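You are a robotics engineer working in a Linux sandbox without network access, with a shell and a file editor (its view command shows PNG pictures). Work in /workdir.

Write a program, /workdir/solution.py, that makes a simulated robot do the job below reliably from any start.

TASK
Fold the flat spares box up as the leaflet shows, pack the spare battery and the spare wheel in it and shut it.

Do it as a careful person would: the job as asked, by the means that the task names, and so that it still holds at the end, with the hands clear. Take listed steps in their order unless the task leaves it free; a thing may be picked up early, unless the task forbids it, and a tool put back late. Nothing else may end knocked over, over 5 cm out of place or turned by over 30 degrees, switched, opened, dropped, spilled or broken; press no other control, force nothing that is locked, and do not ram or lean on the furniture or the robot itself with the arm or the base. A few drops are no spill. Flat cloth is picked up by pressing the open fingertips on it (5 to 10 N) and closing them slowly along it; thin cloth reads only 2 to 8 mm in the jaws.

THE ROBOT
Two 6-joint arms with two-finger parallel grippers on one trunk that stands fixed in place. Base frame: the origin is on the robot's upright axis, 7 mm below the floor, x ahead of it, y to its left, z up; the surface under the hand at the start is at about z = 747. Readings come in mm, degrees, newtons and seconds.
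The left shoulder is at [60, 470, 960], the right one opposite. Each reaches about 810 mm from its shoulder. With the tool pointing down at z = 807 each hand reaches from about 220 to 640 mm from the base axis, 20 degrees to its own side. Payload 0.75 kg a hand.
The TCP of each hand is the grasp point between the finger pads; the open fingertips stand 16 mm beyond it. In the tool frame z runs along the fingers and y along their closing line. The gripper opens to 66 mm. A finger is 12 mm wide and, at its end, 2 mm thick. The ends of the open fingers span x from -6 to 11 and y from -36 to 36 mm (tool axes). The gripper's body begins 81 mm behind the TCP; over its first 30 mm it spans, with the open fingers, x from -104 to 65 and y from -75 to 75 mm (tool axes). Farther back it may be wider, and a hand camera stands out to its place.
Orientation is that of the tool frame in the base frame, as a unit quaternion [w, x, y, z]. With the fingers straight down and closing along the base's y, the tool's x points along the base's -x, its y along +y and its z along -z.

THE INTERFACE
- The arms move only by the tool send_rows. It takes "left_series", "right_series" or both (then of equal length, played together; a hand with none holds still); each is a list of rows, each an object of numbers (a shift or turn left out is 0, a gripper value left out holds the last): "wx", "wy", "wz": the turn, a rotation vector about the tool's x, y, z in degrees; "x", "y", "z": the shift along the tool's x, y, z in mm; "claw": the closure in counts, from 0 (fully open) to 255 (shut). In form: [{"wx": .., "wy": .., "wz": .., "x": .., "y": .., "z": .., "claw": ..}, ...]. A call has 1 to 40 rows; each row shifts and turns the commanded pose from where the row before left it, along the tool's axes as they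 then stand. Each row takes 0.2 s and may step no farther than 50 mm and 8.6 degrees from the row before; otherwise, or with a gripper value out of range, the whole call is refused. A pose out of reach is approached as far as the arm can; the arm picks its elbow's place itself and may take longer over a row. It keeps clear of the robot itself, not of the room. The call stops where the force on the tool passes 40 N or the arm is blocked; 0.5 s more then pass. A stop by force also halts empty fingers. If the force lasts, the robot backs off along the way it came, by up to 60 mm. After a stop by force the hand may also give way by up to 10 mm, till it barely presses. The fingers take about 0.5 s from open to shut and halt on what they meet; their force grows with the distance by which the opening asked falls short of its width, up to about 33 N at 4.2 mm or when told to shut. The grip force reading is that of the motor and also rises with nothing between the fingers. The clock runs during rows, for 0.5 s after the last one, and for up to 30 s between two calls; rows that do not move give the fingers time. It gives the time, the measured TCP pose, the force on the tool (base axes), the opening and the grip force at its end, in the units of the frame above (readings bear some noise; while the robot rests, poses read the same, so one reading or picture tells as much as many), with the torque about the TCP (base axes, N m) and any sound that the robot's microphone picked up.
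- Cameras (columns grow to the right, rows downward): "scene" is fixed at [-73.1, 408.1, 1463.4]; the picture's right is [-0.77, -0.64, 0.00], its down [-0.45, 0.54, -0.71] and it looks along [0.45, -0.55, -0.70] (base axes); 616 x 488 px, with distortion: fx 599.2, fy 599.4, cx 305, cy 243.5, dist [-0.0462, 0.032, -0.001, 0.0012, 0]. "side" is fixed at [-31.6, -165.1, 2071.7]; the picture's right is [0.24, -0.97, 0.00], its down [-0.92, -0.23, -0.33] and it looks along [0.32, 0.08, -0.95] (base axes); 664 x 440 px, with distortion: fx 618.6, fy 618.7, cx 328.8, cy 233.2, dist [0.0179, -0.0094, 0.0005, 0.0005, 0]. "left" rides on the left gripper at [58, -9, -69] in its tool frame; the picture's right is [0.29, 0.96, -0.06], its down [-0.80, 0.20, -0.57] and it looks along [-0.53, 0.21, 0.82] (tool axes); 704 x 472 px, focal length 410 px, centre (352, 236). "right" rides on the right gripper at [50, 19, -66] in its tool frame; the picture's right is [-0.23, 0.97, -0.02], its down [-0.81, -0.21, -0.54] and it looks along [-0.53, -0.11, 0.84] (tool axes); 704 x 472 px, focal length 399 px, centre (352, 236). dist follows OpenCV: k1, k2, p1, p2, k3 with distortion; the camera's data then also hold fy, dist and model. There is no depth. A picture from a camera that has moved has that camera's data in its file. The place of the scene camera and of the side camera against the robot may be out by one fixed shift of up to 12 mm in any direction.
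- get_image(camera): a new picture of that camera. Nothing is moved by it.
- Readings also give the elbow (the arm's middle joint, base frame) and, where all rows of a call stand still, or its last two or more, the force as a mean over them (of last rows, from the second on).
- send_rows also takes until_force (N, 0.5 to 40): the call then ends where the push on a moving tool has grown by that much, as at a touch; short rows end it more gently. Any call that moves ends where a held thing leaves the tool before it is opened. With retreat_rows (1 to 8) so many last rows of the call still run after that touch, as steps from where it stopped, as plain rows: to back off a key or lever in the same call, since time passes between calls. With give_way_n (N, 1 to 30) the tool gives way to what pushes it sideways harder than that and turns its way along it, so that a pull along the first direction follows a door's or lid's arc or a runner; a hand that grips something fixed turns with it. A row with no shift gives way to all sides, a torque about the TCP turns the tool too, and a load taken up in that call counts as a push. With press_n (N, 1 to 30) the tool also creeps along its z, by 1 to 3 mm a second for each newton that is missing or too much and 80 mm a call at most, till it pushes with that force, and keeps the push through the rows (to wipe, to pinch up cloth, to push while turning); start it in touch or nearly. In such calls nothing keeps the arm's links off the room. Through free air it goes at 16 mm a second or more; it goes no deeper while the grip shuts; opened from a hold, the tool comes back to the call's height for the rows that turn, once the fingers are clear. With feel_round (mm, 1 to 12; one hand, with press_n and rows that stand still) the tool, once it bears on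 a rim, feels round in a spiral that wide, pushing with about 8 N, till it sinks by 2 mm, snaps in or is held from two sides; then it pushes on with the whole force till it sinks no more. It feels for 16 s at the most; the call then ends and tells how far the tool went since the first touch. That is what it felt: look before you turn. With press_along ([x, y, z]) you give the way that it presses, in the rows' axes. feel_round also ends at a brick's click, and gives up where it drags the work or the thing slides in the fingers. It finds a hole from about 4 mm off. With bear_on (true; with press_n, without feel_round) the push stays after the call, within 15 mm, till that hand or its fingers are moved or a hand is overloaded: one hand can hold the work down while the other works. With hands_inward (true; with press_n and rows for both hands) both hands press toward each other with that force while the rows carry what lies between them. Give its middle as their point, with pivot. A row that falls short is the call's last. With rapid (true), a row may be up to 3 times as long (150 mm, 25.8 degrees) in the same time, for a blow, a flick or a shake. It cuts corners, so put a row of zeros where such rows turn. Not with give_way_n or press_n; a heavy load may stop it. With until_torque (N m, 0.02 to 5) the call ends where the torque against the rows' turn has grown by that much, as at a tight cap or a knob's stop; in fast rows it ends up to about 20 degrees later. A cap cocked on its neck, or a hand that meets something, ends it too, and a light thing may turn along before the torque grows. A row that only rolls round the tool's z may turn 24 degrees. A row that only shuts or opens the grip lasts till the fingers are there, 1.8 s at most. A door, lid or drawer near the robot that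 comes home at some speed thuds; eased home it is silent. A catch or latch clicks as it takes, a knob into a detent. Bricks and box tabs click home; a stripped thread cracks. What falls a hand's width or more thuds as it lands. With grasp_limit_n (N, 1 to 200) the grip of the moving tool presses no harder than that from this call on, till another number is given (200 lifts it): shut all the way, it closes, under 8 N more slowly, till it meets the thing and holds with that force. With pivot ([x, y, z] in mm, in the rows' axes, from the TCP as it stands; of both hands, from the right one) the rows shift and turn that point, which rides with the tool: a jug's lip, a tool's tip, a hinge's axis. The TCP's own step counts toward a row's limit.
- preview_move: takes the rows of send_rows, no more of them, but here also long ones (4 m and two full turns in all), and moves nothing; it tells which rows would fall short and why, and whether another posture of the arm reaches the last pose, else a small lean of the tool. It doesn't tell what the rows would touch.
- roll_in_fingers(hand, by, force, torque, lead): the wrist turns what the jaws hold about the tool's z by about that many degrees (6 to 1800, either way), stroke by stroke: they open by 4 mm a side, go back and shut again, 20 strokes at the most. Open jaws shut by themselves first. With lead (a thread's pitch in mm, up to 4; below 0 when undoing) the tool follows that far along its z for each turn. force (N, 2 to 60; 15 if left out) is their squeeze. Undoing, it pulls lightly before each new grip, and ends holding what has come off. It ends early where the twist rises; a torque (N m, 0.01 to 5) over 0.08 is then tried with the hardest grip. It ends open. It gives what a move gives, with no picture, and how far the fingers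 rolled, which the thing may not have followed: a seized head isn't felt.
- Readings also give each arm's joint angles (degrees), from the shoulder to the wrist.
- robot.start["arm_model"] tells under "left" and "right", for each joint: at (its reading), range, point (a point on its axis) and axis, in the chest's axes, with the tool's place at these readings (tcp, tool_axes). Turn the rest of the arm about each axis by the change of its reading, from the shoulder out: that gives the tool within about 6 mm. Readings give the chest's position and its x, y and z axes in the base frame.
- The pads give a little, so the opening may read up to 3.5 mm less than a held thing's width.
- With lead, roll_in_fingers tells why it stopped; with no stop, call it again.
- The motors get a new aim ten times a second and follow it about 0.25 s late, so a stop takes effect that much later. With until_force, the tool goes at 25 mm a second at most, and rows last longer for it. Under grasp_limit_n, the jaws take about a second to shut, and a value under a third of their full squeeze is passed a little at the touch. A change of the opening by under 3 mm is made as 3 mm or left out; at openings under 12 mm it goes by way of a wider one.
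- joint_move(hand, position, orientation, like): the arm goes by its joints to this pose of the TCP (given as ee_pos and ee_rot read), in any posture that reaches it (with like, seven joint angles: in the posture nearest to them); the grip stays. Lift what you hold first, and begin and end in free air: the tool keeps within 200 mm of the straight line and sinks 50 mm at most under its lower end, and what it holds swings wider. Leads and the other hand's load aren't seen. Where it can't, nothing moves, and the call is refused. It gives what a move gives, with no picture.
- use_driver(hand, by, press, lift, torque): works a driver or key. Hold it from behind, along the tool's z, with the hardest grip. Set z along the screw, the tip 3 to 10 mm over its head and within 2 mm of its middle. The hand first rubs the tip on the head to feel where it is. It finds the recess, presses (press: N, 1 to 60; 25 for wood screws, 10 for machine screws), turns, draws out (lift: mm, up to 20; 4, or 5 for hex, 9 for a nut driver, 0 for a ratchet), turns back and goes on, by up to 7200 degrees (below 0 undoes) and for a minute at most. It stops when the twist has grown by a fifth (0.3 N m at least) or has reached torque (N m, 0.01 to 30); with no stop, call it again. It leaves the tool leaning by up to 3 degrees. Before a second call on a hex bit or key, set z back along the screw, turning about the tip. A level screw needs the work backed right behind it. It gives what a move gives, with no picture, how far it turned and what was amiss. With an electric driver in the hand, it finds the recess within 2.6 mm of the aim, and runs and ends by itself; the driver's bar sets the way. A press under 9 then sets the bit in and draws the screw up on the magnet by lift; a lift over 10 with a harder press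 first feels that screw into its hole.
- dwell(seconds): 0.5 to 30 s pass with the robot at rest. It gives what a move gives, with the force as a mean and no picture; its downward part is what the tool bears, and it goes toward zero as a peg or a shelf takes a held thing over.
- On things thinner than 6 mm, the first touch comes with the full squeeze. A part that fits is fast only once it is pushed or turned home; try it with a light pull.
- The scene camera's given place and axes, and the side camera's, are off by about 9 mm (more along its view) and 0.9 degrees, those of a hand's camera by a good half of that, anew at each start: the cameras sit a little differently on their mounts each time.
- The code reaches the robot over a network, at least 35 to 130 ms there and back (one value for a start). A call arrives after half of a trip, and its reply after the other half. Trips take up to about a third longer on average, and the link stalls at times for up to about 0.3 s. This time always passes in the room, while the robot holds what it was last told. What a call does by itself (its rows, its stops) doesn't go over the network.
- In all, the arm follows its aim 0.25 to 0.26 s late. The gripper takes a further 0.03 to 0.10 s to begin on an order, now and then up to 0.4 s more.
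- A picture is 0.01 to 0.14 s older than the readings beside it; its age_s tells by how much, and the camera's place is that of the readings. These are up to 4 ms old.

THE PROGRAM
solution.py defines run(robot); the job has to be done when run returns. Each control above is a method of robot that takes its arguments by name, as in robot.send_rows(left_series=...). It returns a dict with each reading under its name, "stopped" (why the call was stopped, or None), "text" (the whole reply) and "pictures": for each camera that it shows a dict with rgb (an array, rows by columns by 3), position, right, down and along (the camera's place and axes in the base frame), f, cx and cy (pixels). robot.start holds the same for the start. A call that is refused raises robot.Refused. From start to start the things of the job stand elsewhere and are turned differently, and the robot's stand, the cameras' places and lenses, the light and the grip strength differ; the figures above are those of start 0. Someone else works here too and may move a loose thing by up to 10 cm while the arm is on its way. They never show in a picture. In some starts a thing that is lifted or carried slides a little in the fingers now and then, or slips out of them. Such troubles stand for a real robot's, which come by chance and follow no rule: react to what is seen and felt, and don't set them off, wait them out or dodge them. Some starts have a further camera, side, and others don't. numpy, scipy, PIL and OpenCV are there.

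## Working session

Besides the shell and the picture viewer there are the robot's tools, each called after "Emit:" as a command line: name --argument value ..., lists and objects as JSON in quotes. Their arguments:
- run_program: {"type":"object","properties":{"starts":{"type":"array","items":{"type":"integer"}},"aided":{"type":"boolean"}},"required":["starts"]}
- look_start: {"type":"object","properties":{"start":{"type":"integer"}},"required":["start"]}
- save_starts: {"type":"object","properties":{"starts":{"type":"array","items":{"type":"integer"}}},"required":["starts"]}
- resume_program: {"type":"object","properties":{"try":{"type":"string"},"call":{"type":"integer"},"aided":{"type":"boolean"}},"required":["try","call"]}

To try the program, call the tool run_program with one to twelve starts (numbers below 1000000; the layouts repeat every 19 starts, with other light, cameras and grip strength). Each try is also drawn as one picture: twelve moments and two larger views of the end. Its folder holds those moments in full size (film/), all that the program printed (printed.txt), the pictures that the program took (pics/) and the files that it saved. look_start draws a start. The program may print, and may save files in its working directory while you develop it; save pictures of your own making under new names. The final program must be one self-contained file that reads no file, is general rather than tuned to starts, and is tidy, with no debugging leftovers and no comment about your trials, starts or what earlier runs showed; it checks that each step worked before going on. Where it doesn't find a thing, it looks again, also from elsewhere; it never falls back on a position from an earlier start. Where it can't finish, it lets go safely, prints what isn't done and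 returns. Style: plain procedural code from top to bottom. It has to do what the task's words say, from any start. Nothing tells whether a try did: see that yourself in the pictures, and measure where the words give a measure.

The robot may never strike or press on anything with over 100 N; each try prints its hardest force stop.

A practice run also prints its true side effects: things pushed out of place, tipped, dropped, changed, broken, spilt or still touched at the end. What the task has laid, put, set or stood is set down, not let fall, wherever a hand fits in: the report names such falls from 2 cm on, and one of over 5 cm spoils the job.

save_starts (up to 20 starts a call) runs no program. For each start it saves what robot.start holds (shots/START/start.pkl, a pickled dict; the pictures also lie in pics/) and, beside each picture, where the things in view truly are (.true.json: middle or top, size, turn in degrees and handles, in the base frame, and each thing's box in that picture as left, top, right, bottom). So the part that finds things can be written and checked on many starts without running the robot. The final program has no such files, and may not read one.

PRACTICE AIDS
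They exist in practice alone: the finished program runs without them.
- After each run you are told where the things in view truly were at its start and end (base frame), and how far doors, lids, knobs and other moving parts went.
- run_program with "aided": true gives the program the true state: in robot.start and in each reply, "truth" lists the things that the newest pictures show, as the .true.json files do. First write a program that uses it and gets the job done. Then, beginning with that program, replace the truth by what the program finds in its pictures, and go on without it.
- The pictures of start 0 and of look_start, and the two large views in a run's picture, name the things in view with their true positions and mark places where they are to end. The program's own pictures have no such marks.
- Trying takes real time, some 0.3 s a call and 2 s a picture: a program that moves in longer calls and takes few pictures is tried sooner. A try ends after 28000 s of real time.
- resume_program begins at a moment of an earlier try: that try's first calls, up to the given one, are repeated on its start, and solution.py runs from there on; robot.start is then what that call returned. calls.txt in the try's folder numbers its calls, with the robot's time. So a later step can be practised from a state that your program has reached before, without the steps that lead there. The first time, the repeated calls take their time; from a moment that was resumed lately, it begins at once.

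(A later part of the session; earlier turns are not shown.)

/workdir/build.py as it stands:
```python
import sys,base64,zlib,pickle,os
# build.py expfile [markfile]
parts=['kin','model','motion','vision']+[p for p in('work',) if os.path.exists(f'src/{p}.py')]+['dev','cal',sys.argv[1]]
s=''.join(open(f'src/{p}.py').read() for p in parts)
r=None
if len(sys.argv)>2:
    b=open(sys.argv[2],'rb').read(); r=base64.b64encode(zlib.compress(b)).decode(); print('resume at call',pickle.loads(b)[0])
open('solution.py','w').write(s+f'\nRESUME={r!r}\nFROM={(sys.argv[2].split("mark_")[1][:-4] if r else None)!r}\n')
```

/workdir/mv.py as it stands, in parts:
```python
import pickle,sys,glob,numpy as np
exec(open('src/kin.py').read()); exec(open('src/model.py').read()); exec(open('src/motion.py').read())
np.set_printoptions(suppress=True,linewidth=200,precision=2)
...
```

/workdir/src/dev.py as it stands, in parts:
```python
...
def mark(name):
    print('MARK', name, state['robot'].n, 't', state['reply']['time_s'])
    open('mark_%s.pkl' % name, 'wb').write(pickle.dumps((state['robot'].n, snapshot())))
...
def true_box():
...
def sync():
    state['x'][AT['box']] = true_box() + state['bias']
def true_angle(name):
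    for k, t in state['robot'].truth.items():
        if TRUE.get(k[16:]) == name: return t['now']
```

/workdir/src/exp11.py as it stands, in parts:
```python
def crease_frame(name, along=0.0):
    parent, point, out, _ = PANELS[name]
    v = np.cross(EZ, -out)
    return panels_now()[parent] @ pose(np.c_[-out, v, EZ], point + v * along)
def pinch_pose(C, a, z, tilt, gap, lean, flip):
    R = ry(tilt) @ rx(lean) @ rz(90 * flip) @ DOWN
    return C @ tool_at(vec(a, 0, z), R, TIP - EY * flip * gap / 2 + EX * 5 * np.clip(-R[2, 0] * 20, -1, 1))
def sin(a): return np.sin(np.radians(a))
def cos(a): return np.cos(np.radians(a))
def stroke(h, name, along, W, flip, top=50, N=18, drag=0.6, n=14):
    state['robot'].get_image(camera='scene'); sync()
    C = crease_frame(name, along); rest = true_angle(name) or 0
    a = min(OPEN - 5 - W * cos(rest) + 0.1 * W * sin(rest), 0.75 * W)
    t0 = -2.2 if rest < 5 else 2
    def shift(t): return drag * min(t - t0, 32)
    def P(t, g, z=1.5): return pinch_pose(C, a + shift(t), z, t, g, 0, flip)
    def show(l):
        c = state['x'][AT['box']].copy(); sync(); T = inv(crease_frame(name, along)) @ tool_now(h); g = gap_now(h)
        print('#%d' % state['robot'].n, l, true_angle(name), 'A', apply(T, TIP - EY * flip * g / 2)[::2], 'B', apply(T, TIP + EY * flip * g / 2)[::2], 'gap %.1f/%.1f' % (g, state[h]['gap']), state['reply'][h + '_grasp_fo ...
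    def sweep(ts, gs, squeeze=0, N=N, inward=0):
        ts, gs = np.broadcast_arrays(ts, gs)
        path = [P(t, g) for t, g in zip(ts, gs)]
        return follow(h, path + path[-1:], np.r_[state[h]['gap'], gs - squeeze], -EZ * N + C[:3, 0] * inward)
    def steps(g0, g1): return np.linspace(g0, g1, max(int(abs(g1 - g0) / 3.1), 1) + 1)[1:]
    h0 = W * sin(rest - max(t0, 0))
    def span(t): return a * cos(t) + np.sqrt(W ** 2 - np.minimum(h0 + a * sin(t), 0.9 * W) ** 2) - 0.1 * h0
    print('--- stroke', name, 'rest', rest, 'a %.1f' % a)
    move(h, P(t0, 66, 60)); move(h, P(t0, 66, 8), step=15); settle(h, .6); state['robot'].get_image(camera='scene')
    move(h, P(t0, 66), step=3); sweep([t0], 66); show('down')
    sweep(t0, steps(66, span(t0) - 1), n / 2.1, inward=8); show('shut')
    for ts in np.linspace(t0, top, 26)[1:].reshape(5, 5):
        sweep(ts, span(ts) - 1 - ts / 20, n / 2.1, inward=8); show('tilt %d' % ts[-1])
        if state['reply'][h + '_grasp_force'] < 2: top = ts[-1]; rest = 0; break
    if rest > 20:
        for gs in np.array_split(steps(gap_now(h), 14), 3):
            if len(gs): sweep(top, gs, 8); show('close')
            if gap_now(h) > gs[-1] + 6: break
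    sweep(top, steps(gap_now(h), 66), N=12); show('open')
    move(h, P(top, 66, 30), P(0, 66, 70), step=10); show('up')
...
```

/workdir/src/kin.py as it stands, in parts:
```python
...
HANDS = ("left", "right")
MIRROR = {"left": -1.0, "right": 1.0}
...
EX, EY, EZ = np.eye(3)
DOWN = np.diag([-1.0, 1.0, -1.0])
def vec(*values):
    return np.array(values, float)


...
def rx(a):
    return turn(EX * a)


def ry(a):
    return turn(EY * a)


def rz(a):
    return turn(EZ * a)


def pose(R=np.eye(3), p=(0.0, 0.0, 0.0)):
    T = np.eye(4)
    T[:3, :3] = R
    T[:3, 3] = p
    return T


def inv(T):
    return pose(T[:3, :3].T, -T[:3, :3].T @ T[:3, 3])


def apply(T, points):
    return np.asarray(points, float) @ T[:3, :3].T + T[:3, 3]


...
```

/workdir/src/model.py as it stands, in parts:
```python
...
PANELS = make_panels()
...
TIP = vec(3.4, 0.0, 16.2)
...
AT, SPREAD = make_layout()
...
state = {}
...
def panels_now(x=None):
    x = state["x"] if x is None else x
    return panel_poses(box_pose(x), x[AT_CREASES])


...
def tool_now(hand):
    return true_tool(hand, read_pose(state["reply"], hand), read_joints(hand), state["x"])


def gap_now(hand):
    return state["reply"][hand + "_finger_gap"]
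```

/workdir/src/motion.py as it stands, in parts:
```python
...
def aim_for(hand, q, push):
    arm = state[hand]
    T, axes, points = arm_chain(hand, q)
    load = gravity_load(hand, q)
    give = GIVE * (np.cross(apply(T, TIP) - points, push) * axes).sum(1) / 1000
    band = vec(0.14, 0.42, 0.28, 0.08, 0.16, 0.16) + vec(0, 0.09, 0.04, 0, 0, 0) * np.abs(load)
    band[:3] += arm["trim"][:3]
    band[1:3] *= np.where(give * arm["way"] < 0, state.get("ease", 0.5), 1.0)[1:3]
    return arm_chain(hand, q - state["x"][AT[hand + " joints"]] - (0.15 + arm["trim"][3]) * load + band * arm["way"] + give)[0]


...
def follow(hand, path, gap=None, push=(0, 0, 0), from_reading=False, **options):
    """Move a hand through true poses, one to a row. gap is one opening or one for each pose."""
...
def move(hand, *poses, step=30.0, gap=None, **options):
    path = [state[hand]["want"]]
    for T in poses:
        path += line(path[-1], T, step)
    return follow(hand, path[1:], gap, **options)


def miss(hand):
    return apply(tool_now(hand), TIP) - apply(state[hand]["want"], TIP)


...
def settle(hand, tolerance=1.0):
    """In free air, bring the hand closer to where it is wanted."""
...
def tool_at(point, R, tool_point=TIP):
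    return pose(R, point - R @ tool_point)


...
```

Emit:
resume_program --try "006_start10" --call 45 --aided true

```text
start 10: the program ran to its end; ended at 194 s after 72 calls; force stops 0; side effects: none; picture: runs/028_start10/film.png
truly, at the start (base frame, mm): flat spares box middle [390.0, -187.0, 735.0], turned 179.0 degrees; spare battery middle [449.0, 105.0, 743.0], turned -31.0 degrees; flat spares box inside top [390.0, -189.0, 737.0], turned 179.0 degrees; spare wheel middle [343.0, 54.0, 743.0], turned -85.0 degrees; flat spares box right side middle [274.0, -185.0, 735.0], turned to 0.0 degrees (shut 90.0, open 0.0); flat spares box right front ear middle [276.0, -63.0, 735.0], turned to -0.0 degrees (shut 90.0, open 0.0); flat spares box front wall middle [392.0, -66.0, 735.0], turned to -0.0 degrees (shut 90.0, open 0.0); flat spares box wall top middle [392.0, -39.0, 735.0], turned to -0.0 degrees (shut 90.0, open 0.0); flat spares box right back ear middle [272.0, -305.0, 735.0], turned to 0.0 degrees (shut 90.0, open 0.0); flat spares box back wall middle [388.0, -308.0, 735.0], turned to -0.0 degrees (shut 90.0, open 0.0); flat spares box inner wall middle [392.0, -12.0, 735.0], turned to 0.0 degrees (shut 90.0, open 0.0); flat spares box left side middle [505.0, -189.0, 735.0], turned to 0.0 degrees (shut 90.0, open 0.0); flat spares box left front ear middle [507.0, -66.0, 735.0], turned to -0.0 degrees (shut 90.0, open 0.0); flat spares box left back ear middle [503.0, -309.0, 735.0], turned to 0.0 degrees (shut 90.0, open 0.0); flat spares box right lid wing middle [280.0, -425.0, 735.0], turned to 0.0 degrees (shut 90.0, open 0.0); flat spares box lid middle [386.0, -423.0, 735.0], turned to 0.0 degrees (shut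 90.0, open 0.0)
truly, at the end (base frame, mm): flat spares box middle [446.0, -180.0, 736.0], turned -179.0 degrees; spare battery middle [449.0, 105.0, 743.0], turned -31.0 degrees; flat spares box inside top [446.0, -182.0, 737.0], turned -179.0 degrees; spare wheel middle [343.0, 54.0, 743.0], turned -85.0 degrees; flat spares box left side middle [561.0, -179.0, 736.0], turned to 1.2 degrees (shut 90.0, open 0.0); flat spares box back wall middle [447.0, -301.0, 736.0], turned to 0.4 degrees (shut 90.0, open 0.0); flat spares box left back ear middle [563.0, -299.0, 736.0], turned to 0.4 degrees (shut 90.0, open 0.0); flat spares box right side middle [333.0, -182.0, 746.0], turned to 25.8 degrees (shut 90.0, open 0.0); flat spares box front wall middle [444.0, -59.0, 736.0], turned to 0.3 degrees (shut 90.0, open 0.0); flat spares box left front ear middle [560.0, -56.0, 737.0], turned to 1.2 degrees (shut 90.0, open 0.0); flat spares box right back ear middle [334.0, -302.0, 746.0], turned to 0.4 degrees (shut 90.0, open 0.0); flat spares box wall top middle [444.0, -32.0, 736.0], turned to -0.0 degrees (shut 90.0, open 0.0); flat spares box right front ear middle [331.0, -59.0, 746.0], turned to 1.1 degrees (shut 90.0, open 0.0); flat spares box inner wall middle [443.0, -5.0, 736.0], turned to -0.0 degrees (shut 90.0, open 0.0); flat spares box lid middle [449.0, -416.0, 736.0], turned to -0.5 degrees (shut 90.0, open 0.0); spares box leaflet middle [692.0, -342.0, 867.0], turned -89.0 degrees
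truly, parts that move: flat spares box right side turns from 90 (shut) to 0 (open) degrees: 0 at the start, 0 to 51.7 on the way, 25.8 at the end; flat spares box right front ear turns from 90 (shut) to 0 (open) degrees: -0 at the start, -0 to 1.1 on the way, 1.1 at the end; flat spares box front wall turns from 90 (shut) to 0 (open) degrees: -0 at the start, -0.1 to 1.6 on the way, 0.3 at the end; flat spares box wall top turns from 90 (shut) to 0 (open) degrees: -0 at the start, -0 to -0 on the way, -0 at the end; flat spares box right back ear turns from 90 (shut) to 0 (open) degrees: 0 at the start, 0 to 0.5 on the way, 0.4 at the end; flat spares box back wall turns from 90 (shut) to 0 (open) degrees: -0 at the start, -2 to 15.6 on the way, 0.4 at the end; flat spares box inner wall turns from 90 (shut) to 0 (open) degrees: 0 at the start, 0 to 0 on the way, -0 at the end; flat spares box left side turns from 90 (shut) to 0 (open) degrees: 0 at the start, 0 to 3.1 on the way, 1.2 at the end
```

```bash
cd /workdir && cat $(ls -d runs/* | tail -1)/out.txt | cut -c1-200
```

```text
--- stroke near side rest 0 a 13.0
#53 83s touch 0.0 A [11.8  1.4] B [-54.2  -1.1] gap 66.0/66.0 0.1 [-4. -6.  5.] moved [0. 0.]
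#54 84s down 0.0 A [11.8  1.6] B [-53.4  -1.1] gap 65.2/66.0 0.0 [ -9. -14.  21.] moved [0.8 0.8]
#55 86s shut -0.0 A [11.4  1.6] B [-46.9  -0.9] gap 58.3/56.0 4.8 [-10. -10.  20.] moved [-0.   1.8]
#56 87s tilt 6 10.4 A [11.3  1.8] B [-46.2   7.8] gap 57.8/55.6 2.7 [-12. -11.  23.] moved [1.1 2.9]
#57 94s tilt 15 20.9 A [11.1  2. ] B [-43.9  16.6] gap 56.9/51.5 11.1 [-10.  -7.  21.] moved [1.7 3.3]
#58 101s tilt 23 31.4 A [10.6  2.5] B [-40.5  24.8] gap 55.8/50.3 9.1 [-11.  -9.  22.] moved [2.  3.7]
#59 102s tilt 32 13.5 A [7.3 2.5] B [-32.4  27.5] gap 46.9/48.7 0.1 [-8. -7. 21.] moved [3.4 3.8]
#60 105s open 13.5 A [7.5 2.5] B [-45.8  36.1] gap 63.0/66.0 0.2 [ 4.  2. 15.] moved [5.  4.6]
#61 108s up 13.5 A [ 7.2 77.8] B [-58.7  78.3] gap 65.9/66.0 0.0 [ 6.  8. -2.] moved [5.  3.8]
--- stroke far side rest 0 a 13.0
#72 119s touch 0.0 A [14.9  2. ] B [-51.   -0.4] gap 65.9/66.0 0.0 [-1. -2.  3.] moved [0. 0.]
#73 121s down 0.0 A [13.7  1.6] B [-52.2  -0.7] gap 66.0/66.0 0.3 [12.  8. 24.] moved [ 0.  -0.2]
#74 122s shut 1.1 A [10.1  1.7] B [-48.5   0.8] gap 58.6/56.0 4.8 [-5. -3. 12.] moved [-2.  -1.7]
#75 124s tilt 6 1.2 A [8.8 1.7] B [-47.6  10.6] gap 57.1/55.6 2.0 [-0. -1. 22.] moved [-7.6 -5.3]
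#76 126s tilt 15 1.2 A [8.7 2. ] B [-41.   17.9] gap 52.2/51.5 0.6 [ 1. -1. 22.] moved [-9.9 -6. ]
#77 127s open 1.2 A [9.1 2.3] B [-52.1  21.4] gap 64.1/66.0 0.0 [ 2.  3. 12.] moved [-7.9 -5.8]
#78 130s up 1.2 A [18.4 73.1] B [-47.6  73.2] gap 66.0/66.0 0.0 [12.  7.  1.] moved [-4.8 -4. ]
--- stroke near side rest 13.5 a 15.4
#88 140s touch 13.5 A [15.3  1.9] B [-50.4   4.2] gap 65.8/66.0 0.1 [1. 2. 9.] moved [0. 0.]
#89 142s down 13.5 A [15.6  1.5] B [-49.    3.3] gap 64.6/66.0 0.0 [-3. -3. 23.] moved [1.1 1.9]
#90 148s shut 13.8 A [14.9  1.7] B [-45.8   3.5] gap 60.7/56.4 9.2 [-8. -5. 21.] moved [2.  2.8]
#91 150s tilt 10 23.8 A [9.7 1.6] B [-44.7  10.9] gap 55.2/52.0 5.7 [-13. -11.  24.] moved [4.6 3.1]
#92 152s tilt 18 33.5 A [9.7 2.1] B [-41.9  18.7] gap 54.2/50.5 6.9 [-12.  -9.  23.] moved [4.5 3.3]
#93 158s tilt 26 43.2 A [9.5 2.2] B [-37.7  25.4] gap 52.6/48.6 8.3 [-8. -5. 22.] moved [4.7 3.3]
#94 160s tilt 34 51.7 A [8.  2.8] B [-33.5  30.9] gap 50.2/46.4 6.8 [-14.  -7.  21.] moved [4.7 3.3]
   #95 stopped in row 5 (right hand): the held thing left the tool; the commanded pose is now the measured one
STOPPED stopped in row 5 (right hand): the held thing left the tool; the commanded pose is now the measured one
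#95 162s tilt 42 49.6 A [-1.7  4.3] B [-34.8  32.2] gap 43.3/44.0 3.6 [8. 6. 4.] moved [12.4  3.4]
#96 164s tilt 50 25.4 A [1.9 2.7] B [-22.5  30.5] gap 37.0/41.3 0.0 [-12. -10.  23.] moved [14.4  4.2]
#97 167s open 25.4 A [2. 3.] B [-40.1  49.3] gap 62.6/66.0 0.1 [ 9.  6. 12.] moved [21.5  6.6]
#98 171s up 25.4 A [38.8 73.5] B [-26.7  72.1] gap 65.5/66.0 0.1 [ 6.  8. -4.] moved [-21.2   2.2]
--- stroke far side rest 0.9 a 13.1
#109 182s touch 3.0 A [222.2   5.3] B [156.9   3.4] gap 65.3/66.0 0.1 [ 6.  5. 12.] moved [-210.9   -6.2]
#110 184s down 3.1 A [220.4   4.6] B [156.6   3.1] gap 63.8/66.0 0.1 [12.  7. 21.] moved [-211.5   -6.5]
#111 185s shut 3.1 A [215.1   2.6] B [159.9   2. ] gap 55.2/56.0 0.0 [-6. -3. 10.] moved [-209.3   -6.4]
#112 187s tilt 6 3.0 A [217.2  -1.2] B [161.4   6.9] gap 56.5/55.5 1.4 [ 2.  3. 23.] moved [-213.6   -8.3]
#113 188s open 2.9 A [224.5  -0.9] B [160.4   8.2] gap 64.8/66.0 0.0 [ 4.  5. 13.] moved [-220.1  -12.3]
#114 190s up 1.2 A [94.6 74.6] B [28.9 74.5] gap 65.8/66.0 0.0 [11.  8.  0.] moved [-80.7  -7. ]
MARK sides 117 t 193.7
```

```bash
cd /workdir && python3 - <<'E'
s=open('src/exp11.py').read()
s=s[:s.index('def stroke')]+'''
def stroke(h, name, along, W, flip, top=52, N=15, n=12, r=7):
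    state['robot'].get_image(camera='scene'); sync()
    C = crease_frame(name, along); rest = true_angle(name) or 0
    t0 = -3.5 if rest < 5 else 0
    def P(th, t, g, r=r, z=0):
        A = ry(th) @ vec(-r, 0, 1.5)
        return pinch_pose(C, A[0], A[2] + z, t, g, 0, flip)
    def show(l):
        sync(); T = inv(crease_frame(name, along) @ pose(ry(true_angle(name) or 0))) @ tool_now(h); g = gap_now(h)
        print('#%d' % state['robot'].n, l, true_angle(name), 'A', apply(T, TIP - EY * flip * g / 2)[::2], 'B', apply(T, TIP + EY * flip * g / 2)[::2], 'gap %.1f/%.1f' % (g, state[h]['gap']), state['reply'][h + '_grasp_force'], (np.array(state['reply'][h + '_force']) @ C[:3, :3]).round(), 'moved', (inv(C) @ crease_frame(name, along))[:2, 3])
    def sweep(ths, ts, gs, squeeze=0, N=N, rs=r):
        ths, ts, gs, rs = np.broadcast_arrays(ths, ts, gs, rs)
        path = [P(*p) for p in zip(ths, ts, gs, rs)]
        return follow(h, path + path[-1:], np.r_[state[h]['gap'], gs - squeeze], -EZ * N)
    def steps(g0, g1): return np.linspace(g0, g1, max(int(abs(g1 - g0) / 3.1), 1) + 1)[1:]
    d0 = rest - t0
    h0 = (W - r) * sin(d0) - 3 * cos(d0)
    g0 = (W - r) * cos(d0) + 3 * sin(d0) - 0.1 * h0
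    print('--- stroke', name, 'rest', rest)
    move(h, P(rest, t0, g0 + 6, z=60), gap=g0 + 6); move(h, P(rest, t0, g0 + 6, z=8), step=15); settle(h, .6); state['robot'].get_image(camera='scene')
    move(h, P(rest, t0, g0 + 6), step=3); sweep([rest], t0, g0 + 6, N=N if rest < 15 else 0); show('down')
    sweep(rest, t0, steps(g0 + 6, g0 - 1), n / 2.1, N=N if rest < 15 else 0); show('shut')
    for ts in np.linspace(t0, top, 16)[1:].reshape(5, 3):
        sweep(ts + d0, ts, g0 - 1, n / 2.1, N=10); show('tilt %d' % ts[-1])
        if state['reply'][h + '_grasp_force'] < 2: top = ts[-1]; rest = 0; break
    d = d0; rr = r
    if rest > 20:
        for ds in np.linspace(d0, 85, 10)[1:].reshape(3, 3):
            L = (h0 + 3 * cos(ds)) / sin(ds)
            sweep(top + ds, top, L * cos(ds) + 3 * sin(ds) - 0.1 * h0, 8, N=5, rs=W - L); show('close %d' % ds[-1])
        d = 85; rr = W - L[-1]
    T = state[h]['want']; follow(h, [T] * 3, 66); show('open')
    move(h, pose(p=EZ * 60) @ T, P(0, 0, 66, z=80), step=10); show('up')
def main():
    state['robot'].get_image(camera='scene'); state['bias'] = state['x'][AT['box']] - true_box()
    for k in range(2):
        for name, along, W, flip in (('near side', -20, 48, 1), ('far side', 20, 48, -1)):
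            stroke('right', name, along, W, flip)
    mark('sides')
'''
open('src/exp14.py','w').write(s)
E
python3 build.py exp14 runs/006_start10/mark_cal.pkl
```

```text
resume at call 45
```

Emit:
resume_program --try "006_start10" --call 45 --aided true

```text
start 10: the program ran to its end; ended at 149 s after 57 calls; force stops 0; side effects: none; picture: runs/029_start10/film.png
truly, at the start (base frame, mm): flat spares box middle [390.0, -187.0, 735.0], turned 179.0 degrees; spare battery middle [449.0, 105.0, 743.0], turned -31.0 degrees; flat spares box inside top [390.0, -189.0, 737.0], turned 179.0 degrees; spare wheel middle [343.0, 54.0, 743.0], turned -85.0 degrees; flat spares box right side middle [274.0, -185.0, 735.0], turned to 0.0 degrees (shut 90.0, open 0.0); flat spares box right front ear middle [276.0, -63.0, 735.0], turned to -0.0 degrees (shut 90.0, open 0.0); flat spares box front wall middle [392.0, -66.0, 735.0], turned to -0.0 degrees (shut 90.0, open 0.0); flat spares box wall top middle [392.0, -39.0, 735.0], turned to -0.0 degrees (shut 90.0, open 0.0); flat spares box right back ear middle [272.0, -305.0, 735.0], turned to 0.0 degrees (shut 90.0, open 0.0); flat spares box back wall middle [388.0, -308.0, 735.0], turned to -0.0 degrees (shut 90.0, open 0.0); flat spares box inner wall middle [392.0, -12.0, 735.0], turned to 0.0 degrees (shut 90.0, open 0.0); flat spares box left side middle [505.0, -189.0, 735.0], turned to 0.0 degrees (shut 90.0, open 0.0); flat spares box left front ear middle [507.0, -66.0, 735.0], turned to -0.0 degrees (shut 90.0, open 0.0); flat spares box left back ear middle [503.0, -309.0, 735.0], turned to 0.0 degrees (shut 90.0, open 0.0); flat spares box right lid wing middle [280.0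, -425.0, 735.0], turned to 0.0 degrees (shut 90.0, open 0.0); flat spares box lid middle [386.0, -423.0, 735.0], turned to 0.0 degrees (shut 90.0, open 0.0)
truly, at the end (base frame, mm): flat spares box middle [392.0, -183.0, 736.0], turned 177.0 degrees; spare battery middle [449.0, 105.0, 743.0], turned -31.0 degrees; flat spares box inside top [392.0, -185.0, 737.0], turned 177.0 degrees; spare wheel middle [343.0, 54.0, 743.0], turned -85.0 degrees; flat spares box left side middle [508.0, -189.0, 736.0], turned to 0.0 degrees (shut 90.0, open 0.0); flat spares box left back ear middle [502.0, -309.0, 736.0], turned to 0.1 degrees (shut 90.0, open 0.0); flat spares box left front ear middle [513.0, -66.0, 736.0], turned to 0.1 degrees (shut 90.0, open 0.0); spares box leaflet middle [688.0, -343.0, 867.0], turned -88.0 degrees; flat spares box back wall middle [386.0, -304.0, 736.0], turned to -0.0 degrees (shut 90.0, open 0.0); flat spares box front wall middle [398.0, -63.0, 736.0], turned to 0.0 degrees (shut 90.0, open 0.0); flat spares box wall top middle [399.0, -35.0, 736.0], turned to -0.0 degrees (shut 90.0, open 0.0); flat spares box left lid wing middle [486.0, -428.0, 736.0], turned to 0.0 degrees (shut 90.0, open 0.0); flat spares box inner wall middle [401.0, -8.0, 736.0], turned to -0.0 degrees (shut 90.0, open 0.0); flat spares box right side middle [277.0, -178.0, 736.0], turned to 0.0 degrees (shut 90.0, open 0.0); flat spares box lid middle [381.0, -419.0, 735.0], turned to -0.0 degrees (shut 90.0, open 0.0); flat spares box right back ear middle [271.0, -298.0, 736.0], turned to 0.2 degrees (shut 90.0, open 0.0)
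truly, parts that move: flat spares box right side turns from 90 (shut) to 0 (open) degrees: 0 at the start, 0 to 0.2 on the way, 0 at the end; flat spares box right front ear turns from 90 (shut) to 0 (open) degrees: -0 at the start, -0 to 0.1 on the way, 0.1 at the end; flat spares box front wall turns from 90 (shut) to 0 (open) degrees: -0 at the start, -0 to 0.1 on the way, 0 at the end; flat spares box wall top turns from 90 (shut) to 0 (open) degrees: -0 at the start, -0 to -0 on the way, -0 at the end; flat spares box right back ear turns from 90 (shut) to 0 (open) degrees: 0 at the start, 0 to 0.2 on the way, 0.2 at the end; flat spares box back wall turns from 90 (shut) to 0 (open) degrees: -0 at the start, -0 to -0 on the way, -0 at the end; flat spares box inner wall turns from 90 (shut) to 0 (open) degrees: 0 at the start, 0 to 0 on the way, -0 at the end; flat spares box left side turns from 90 (shut) to 0 (open) degrees: 0 at the start, 0 to 0 on the way, 0 at the end
```

```bash
cd /workdir && cat $(ls -d runs/* | tail -1)/out.txt | cut -c1-200
```

```text
--- stroke near side rest 0
#56 down -0.0 A [-9.5  1.5] B [-56.   -1.2] gap 46.6/47.2 0.1 [ 1. -1. 26.] moved [ 0. -0.]
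#57 shut -0.0 A [-9.9  1.6] B [-47.1  -0.4] gap 37.3/34.4 6.4 [-6. -6. 21.] moved [-2.   0.7]
#58 tilt 7 -0.0 A [-10.2   1.8] B [-43.7   6.4] gap 33.8/34.4 0.1 [-6. -7. 11.] moved [-2.   0.7]
#59 open -0.0 A [-7.7  1.7] B [-72.9  10.8] gap 65.8/66.0 0.1 [-5. -6.  4.] moved [11.8  3. ]
#60 up -0.0 A [-18.4  82.3] B [-84.2  82.2] gap 65.8/66.0 0.1 [ 7.  8. -3.] moved [11.8  3. ]
--- stroke far side rest 0
#70 down -0.0 A [-7.7  1.3] B [-54.4  -1.3] gap 46.8/47.2 0.1 [ 1.  0. 20.] moved [-0.5 -0.7]
#71 shut -0.0 A [-11.    1.6] B [-48.   -0.6] gap 37.1/34.4 5.8 [-16.  -9.   9.] moved [2.  0.3]
#72 tilt 7 -0.0 A [-11.4   2. ] B [-44.9   6.2] gap 33.8/34.4 0.0 [-13.  -9.   4.] moved [2.9 1. ]
#73 open 0.0 A [-5.9  2.1] B [-70.9  10.9] gap 65.6/66.0 0.0 [ 2.  2. -4.] moved [11.4  1.3]
#74 up 0.0 A [-20.3  80.2] B [-86.1  80.5] gap 65.8/66.0 0.1 [15.  9. -1.] moved [11.4  1.3]
--- stroke near side rest 0
#84 down -0.0 A [-6.6  1.4] B [-53.4  -1.4] gap 46.9/47.2 0.3 [ 0.  3. 26.] moved [0. 0.]
#85 shut 0.2 A [-7.2  1.3] B [-47.3  -1.1] gap 40.2/34.4 12.2 [-3. -0. 20.] moved [-1.1 -0.1]
#86 tilt 7 -0.0 A [-8.7  1.8] B [-42.2   6.2] gap 33.8/34.4 0.0 [-5. -5. 12.] moved [-2.1 -0.2]
#87 open 0.0 A [-6.2  1.8] B [-71.3  10.9] gap 65.8/66.0 0.0 [-4. -6.  5.] moved [12.2  0.5]
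#88 up 0.0 A [-17.7  82.7] B [-83.7  82.8] gap 66.0/66.0 0.2 [ 6.  7. -3.] moved [12.2  0.5]
--- stroke far side rest 0
#98 down -0.0 A [-8.6  1.6] B [-55.2  -1.4] gap 46.7/47.2 0.0 [-4. -3. 18.] moved [-0.2 -0. ]
#99 shut -0.0 A [-11.4   1.8] B [-48.1  -0.4] gap 36.7/34.4 4.5 [-17. -10.   7.] moved [1.6 0.5]
#100 tilt 7 -0.0 A [-11.7   1.8] B [-45.6   6. ] gap 34.1/34.4 0.1 [-12.  -8.   4.] moved [2.3 1. ]
#101 open 0.0 A [-5.7  2.7] B [-71.1  11.5] gap 66.0/66.0 0.0 [-8. -5. -5.] moved [10.5  1.2]
#102 up 0.0 A [-19.6  81.2] B [-85.5  81.5] gap 66.0/66.0 0.1 [15.  8.  1.] moved [10.5  1.2]
MARK sides 102 t 149.1
```

```bash
cd /workdir && python3 - <<'E'
s=open('src/motion.py').read()
s=s.replace('''    band[1:3] *= np.where(give * arm["way"] < 0, state.get("ease", 0.5), 1.0)[1:3]
''','')
open('src/motion.py','w').write(s)
E
cat > src/exp15.py <<'E'
def crease_frame(name, along=0.0):
    parent, point, out, _ = PANELS[name]
    v = np.cross(EZ, -out)
    return panels_now()[parent] @ pose(np.c_[-out, v, EZ], point + np.abs(v) * along)
def pad_pose(h, C, u, w, tilt, gap=66, lean=0):
    flip = np.sign(C[1, 1]) * MIRROR[h]
    R = ry(tilt) @ rx(lean * flip) @ rz(90 * flip) @ DOWN
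    return C @ tool_at(vec(u, 0, w), R, TIP + EY * flip * gap / 2 + EX * 5 * np.clip(-R[2, 0] * 20, -1, 1))
def sin(a): return np.sin(np.radians(a))
def cos(a): return np.cos(np.radians(a))
LEAN = {'left': 15, 'right': 5}
Y = 65
def show(h, name, l):
    sync(); C = crease_frame(name, Y); T = inv(C) @ tool_now(h); g = gap_now(h); flip = np.sign(C[1, 1]) * MIRROR[h]
    print('#%d' % state['robot'].n, l, true_angle(name), 'A', apply(T, TIP - EY * flip * g / 2)[::2], 'B', apply(T, TIP + EY * flip * g / 2)[::2], 'gap %.1f' % g, state['reply'][h + '_grasp_force'], *[(np.array(state['reply'][k + '_force']) @ C[:3, :3]).round() for k in HANDS], 'miss', miss(h) @ C[:3, :3], true_box())
def setdown(h, name, u, tilt, w=-1.5, gap=66):
    C = crease_frame(name, Y)
    P = lambda u, w: pad_pose(h, C, u, w, tilt, gap, LEAN[h])
    move(h, P(u - 5, 70), gap=gap); move(h, P(u - 5, w + 8), step=15); settle(h, .7)
    move(h, P(u - 5, w), P(u, w), step=3); show(h, name, 'set')
def lift(h, name, W=48, top=42, n=12):
    C = crease_frame(name, Y)
    follow(h, [pad_pose(h, C, -W, -1.5, -5, 66, LEAN[h])] * 2, None, C[:3, 0] * n - EZ * 3); show(h, name, 'push')
    for ths in np.linspace(0, top, 16)[1:].reshape(3, 5):
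        path = []
        for th in ths:
            u, _, w = ry(th) @ vec(-W, 0, -1.5)
            path.append(pad_pose(h, C, u, w, np.degrees(np.arcsin((w - 1.5) / 66)), 66, LEAN[h]))
        follow(h, path, None, C[:3, 0] * n - EZ * 6); show(h, name, 'lift %d' % th)
    move(h, pose(p=-C[:3, 0] * 18 + EZ * 5) @ state[h]['want'], pad_pose(h, C, -W - 5, 40, 0, 66, LEAN[h]), step=8); show(h, name, 'off')
def roll(h, name, W=48, top=175):
    rest = true_angle(name)
    e = ry(rest) @ vec(-W, 0, -1.5); depth = min(e[2] + 1, 12)
    setdown(h, name, e[0] + 0.17 * depth, -4, e[2] - depth)
    C = crease_frame(name, Y)
    for ths in np.linspace(rest, top, 31)[1:].reshape(6, 5):
        path, push = [], []
        for th in ths:
            t = np.interp(th, [rest, 45, 90, 140], [-4, 0, 0, -25])
            p = ry(th) @ vec(-W, 0, -1.5) + ry(max(th, t + 84)) @ vec(depth, 0, 0)
            path.append(pad_pose(h, C, p[0], p[2], t, 66, LEAN[h]))
            push.append(C[:3, :3] @ (ry(max(th, 100)) @ EZ) * 12)
        follow(h, path, None, push); show(h, name, 'roll %d' % th)
    path = [pad_pose(h, C, *(ry(th) @ vec(-W + depth, 0, -1.5))[::2], np.interp(th, [90, 140], [0, -25]), 66, LEAN[h]) for th in np.arange(top, 70, -15)]
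    follow(h, path); move(h, pose(p=EZ * 50) @ path[-1]); show(h, name, 'off')
def main():
    state['robot'].get_image(camera='scene'); state['bias'] = state['x'][AT['box']] - true_box()
    setdown('right', 'far side', -48, -5)
    setdown('left', 'near side', -48, -5)
    lift('right', 'far side'); roll('right', 'far side')
    mark('far')
    setdown('right', 'far side', -1.5, -20)
    lift('left', 'near side'); roll('left', 'near side')
    mark('sides')
E
python3 build.py exp15 runs/006_start10/mark_cal.pkl
```

```text
resume at call 45
```

Emit:
resume_program --try "006_start10" --call 45 --aided true

```text
start 10: the program ran to its end; ended at 135 s after 40 calls; force stops 0; side effects: pit box is still touched; pit box left side is still touched; picture: runs/030_start10/film.png
truly, at the start (base frame, mm): flat spares box middle [390.0, -187.0, 735.0], turned 179.0 degrees; spare battery middle [449.0, 105.0, 743.0], turned -31.0 degrees; flat spares box inside top [390.0, -189.0, 737.0], turned 179.0 degrees; spare wheel middle [343.0, 54.0, 743.0], turned -85.0 degrees; flat spares box right side middle [274.0, -185.0, 735.0], turned to 0.0 degrees (shut 90.0, open 0.0); flat spares box right front ear middle [276.0, -63.0, 735.0], turned to -0.0 degrees (shut 90.0, open 0.0); flat spares box front wall middle [392.0, -66.0, 735.0], turned to -0.0 degrees (shut 90.0, open 0.0); flat spares box wall top middle [392.0, -39.0, 735.0], turned to -0.0 degrees (shut 90.0, open 0.0); flat spares box right back ear middle [272.0, -305.0, 735.0], turned to 0.0 degrees (shut 90.0, open 0.0); flat spares box back wall middle [388.0, -308.0, 735.0], turned to -0.0 degrees (shut 90.0, open 0.0); flat spares box inner wall middle [392.0, -12.0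, 735.0], turned to 0.0 degrees (shut 90.0, open 0.0); flat spares box left side middle [505.0, -189.0, 735.0], turned to 0.0 degrees (shut 90.0, open 0.0); flat spares box left front ear middle [507.0, -66.0, 735.0], turned to -0.0 degrees (shut 90.0, open 0.0); flat spares box left back ear middle [503.0, -309.0, 735.0], turned to 0.0 degrees (shut 90.0, open 0.0); flat spares box right lid wing middle [280.0, -425.0, 735.0], turned to 0.0 degrees (shut 90.0, open 0.0); flat spares box lid middle [386.0, -423.0, 735.0], turned to 0.0 degrees (shut 90.0, open 0.0)
truly, at the end (base frame, mm): flat spares box middle [363.0, -193.0, 736.0], turned -179.0 degrees; spare battery middle [449.0, 105.0, 743.0], turned -31.0 degrees; flat spares box inside top [363.0, -195.0, 737.0], turned -179.0 degrees; spare wheel middle [343.0, 54.0, 743.0], turned -85.0 degrees; flat spares box right front ear middle [246.0, -72.0, 736.0], turned to 0.3 degrees (shut 90.0, open 0.0); flat spares box left front ear middle [477.0, -69.0, 736.0], turned to 0.0 degrees (shut 90.0, open 0.0); flat spares box right side middle [248.0, -195.0, 735.0], turned to -0.0 degrees (shut 90.0, open 0.0); flat spares box front wall middle [361.0, -72.0, 736.0], turned to 0.2 degrees (shut 90.0, open 0.0); flat spares box left side middle [479.0, -191.0, 736.0], turned to 0.0 degrees (shut 90.0, open 0.0); flat spares box wall top middle [361.0, -45.0, 736.0], turned to -0.0 degrees (shut 90.0, open 0.0); flat spares box inner wall middle [360.0, -18.0, 736.0], turned to -0.0 degrees (shut 90.0, open 0.0); flat spares box right back ear middle [250.0, -315.0, 736.0], turned to 0.0 degrees (shut 90.0, open 0.0); flat spares box left back ear middle [481.0, -311.0, 736.0], turned to 0.0 degrees (shut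 90.0, open 0.0); flat spares box back wall middle [365.0, -314.0, 736.0], turned to -0.0 degrees (shut 90.0, open 0.0); flat spares box right lid wing middle [261.0, -434.0, 736.0], turned to 1.2 degrees (shut 90.0, open 0.0); flat spares box lid middle [367.0, -429.0, 736.0], turned to 0.0 degrees (shut 90.0, open 0.0)
truly, parts that move: flat spares box right side turns from 90 (shut) to 0 (open) degrees: 0 at the start, 0 to 7.5 on the way, -0 at the end; flat spares box right front ear turns from 90 (shut) to 0 (open) degrees: -0 at the start, -0 to 0.3 on the way, 0.3 at the end; flat spares box front wall turns from 90 (shut) to 0 (open) degrees: -0 at the start, -0 to 0.2 on the way, 0.2 at the end; flat spares box wall top turns from 90 (shut) to 0 (open) degrees: -0 at the start, -0 to -0 on the way, -0 at the end; flat spares box right back ear turns from 90 (shut) to 0 (open) degrees: 0 at the start, 0 to 0.1 on the way, 0 at the end; flat spares box back wall turns from 90 (shut) to 0 (open) degrees: -0 at the start, -0.1 to 1.4 on the way, -0 at the end; flat spares box inner wall turns from 90 (shut) to 0 (open) degrees: 0 at the start, 0 to 0 on the way, -0 at the end; flat spares box left side turns from 90 (shut) to 0 (open) degrees: 0 at the start, 0 to 2.8 on the way, 0 at the end
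```

```bash
cd /workdir && cat $(ls -d runs/* | tail -1)/out.txt | cut -c1-200
```

```text
#53 set -0.0 A [16.6  5.6] B [-49.1  -0.2] gap 66.0 0.0 [-10.   2.   3.] [-17. -12.  -4.] miss [-0.9 -1.7  0.9] [ 389.6 -187.     0.    -0.8]
#57 set -0.0 A [17.6  7.9] B [-48.2   2.2] gap 66.0 0.1 [-10.  21.   3.] [17. 12. -5.] miss [-0.3 -2.3  2.4] [ 389.4 -187.     0.    -0.8]
#58 push -0.0 A [17.1  5.7] B [-48.6  -0.3] gap 66.0 0.2 [  9. -17.   3.] [-18.  -9.  -0.] miss [ 4.5 -5.   0.9] [ 385.6 -186.6    0.     0.3]
#59 lift 14 0.1 A [21.1  2.5] B [-43.4   9.3] gap 64.9 0.1 [ 11. -15.   3.] [-16.  -9.   3.] miss [12.9 -4.7 -0.3] [ 381.2 -188.8    0.     0.6]
#60 lift 28 0.1 A [21.   2.6] B [-41.2  20.6] gap 64.8 0.0 [ 10. -14.   3.] [-12.  -7.   5.] miss [11.2 -4.8 -0.1] [ 381.4 -188.8    0.     0.8]
#61 lift 42 0.1 A [21.3  3. ] B [-36.8  31.2] gap 64.6 0.0 [ 10. -16.   3.] [-11.  -5.   3.] miss [ 9.1 -4.5  0.4] [ 381.4 -188.8    0.     0.8]
#62 off 0.1 A [13.2 40.7] B [-52.8  41.1] gap 66.0 0.1 [  7. -15.   3.] [14. 11.  1.] miss [-0.2 -1.6  0.5] [ 389.6 -188.4    0.    -0.9]
#69 set 0.1 A [15.2  4.2] B [-50.7  -0.2] gap 66.0 0.1 [  6. -15.   3.] [-16. -12.  -5.] miss [-2.6  0.1  0.3] [ 389.6 -188.4    0.    -0.9]
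#70 roll 29 0.1 A [17.7 19.1] B [-48.3  15.9] gap 66.0 0.3 [ 13. -14.   4.] [-21. -10.  -4.] miss [ 6.8 -0.9 -6.3] [ 379.  -190.2    0.     0.6]
#71 roll 58 2.8 A [19.5 38.7] B [-46.5  38.5] gap 66.0 0.1 [ 14. -15.   5.] [-24. -10.  -2.] miss [ 0.4  3.  -2.3] [ 370.6 -193.4    0.     0.3]
#72 roll 87 0.4 A [50.9 39.5] B [-15.1  37. ] gap 66.0 0.0 [  5. -10.   4.] [-12. -10.  -4.] miss [ 17.8  -4.2 -10.5] [ 362.2 -193.8    0.     0.6]
#73 roll 116 0.4 A [71.7 49. ] B [ 8.1 31.4] gap 66.0 0.0 [  4. -10.   3.] [12. 10.  2.] miss [ 16.7  -3.3 -11.8] [ 362.2 -193.8    0.     0.6]
#74 roll 145 0.4 A [79.1 49.4] B [19.9 20.2] gap 66.0 0.1 [  4. -10.   3.] [-9. -6. -1.] miss [ 9.9 -1.6 -8. ] [ 362.2 -193.8    0.     0.6]
#75 roll 175 0.4 A [80.8 30.7] B [23.9  2.9] gap 63.4 0.0 [  4. -11.   3.] [-7. -4. 18.] miss [ 3.8  1.  -3.3] [ 362.2 -193.8    0.     0.6]
#77 off 0.4 A [31.  97.7] B [-35.   97.6] gap 66.0 0.2 [  4. -10.   3.] [ 2.  2. -6.] miss [-0.2 -0.9 -0.9] [ 362.6 -193.2    0.     0.8]
MARK far 77 t 124.8
#83 set 0.0 A [58.2 25.5] B [-4.   3.4] gap 66.0 0.0 [  3. -10.   2.] [-15. -10.  -3.] miss [-3.1 -2.5  4.3] [ 363.4 -192.8    0.     0.8]
#84 push -0.0 A [47.7  9.3] B [-17.9   2.5] gap 66.0 0.1 [  8. -21.  -4.] [14. 10. -2.] miss [30.   6.9  3.2] [ 363.4 -192.8    0.     0.9]
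#85 lift 14 -0.0 A [47.5  2.8] B [-18.    9.6] gap 65.8 0.0 [-10.  17.   6.] [15.  9. -3.] miss [28.7  8.7 -0.9] [ 363.4 -192.8    0.     0.9]
Traceback (most recent call last):
  File "solution.py", line 659, in run
    main()
    ~~~~^^
  File "solution.py", line 755, in main
    lift('left', 'near side'); roll('left', 'near side')
    ~~~~^^^^^^^^^^^^^^^^^^^^^
  File "solution.py", line 731, in lift
    follow(h, path, None, C[:3, 0] * n - EZ * 6); show(h, name, 'lift %d' % th)
    ~~~~~~^^^^^^^^^^^^^^^^^^^^^^^^^^^^^^^^^^^^^^
  File "solution.py", line 327, in follow
    aims = aims_for(hand, path, np.broadcast_to(push, (len(path), 3)), from_reading)
  File "solution.py", line 301, in aims_for
    raise RuntimeError("the %s hand cannot reach its work" % hand)
RuntimeError: the left hand cannot reach its work
```

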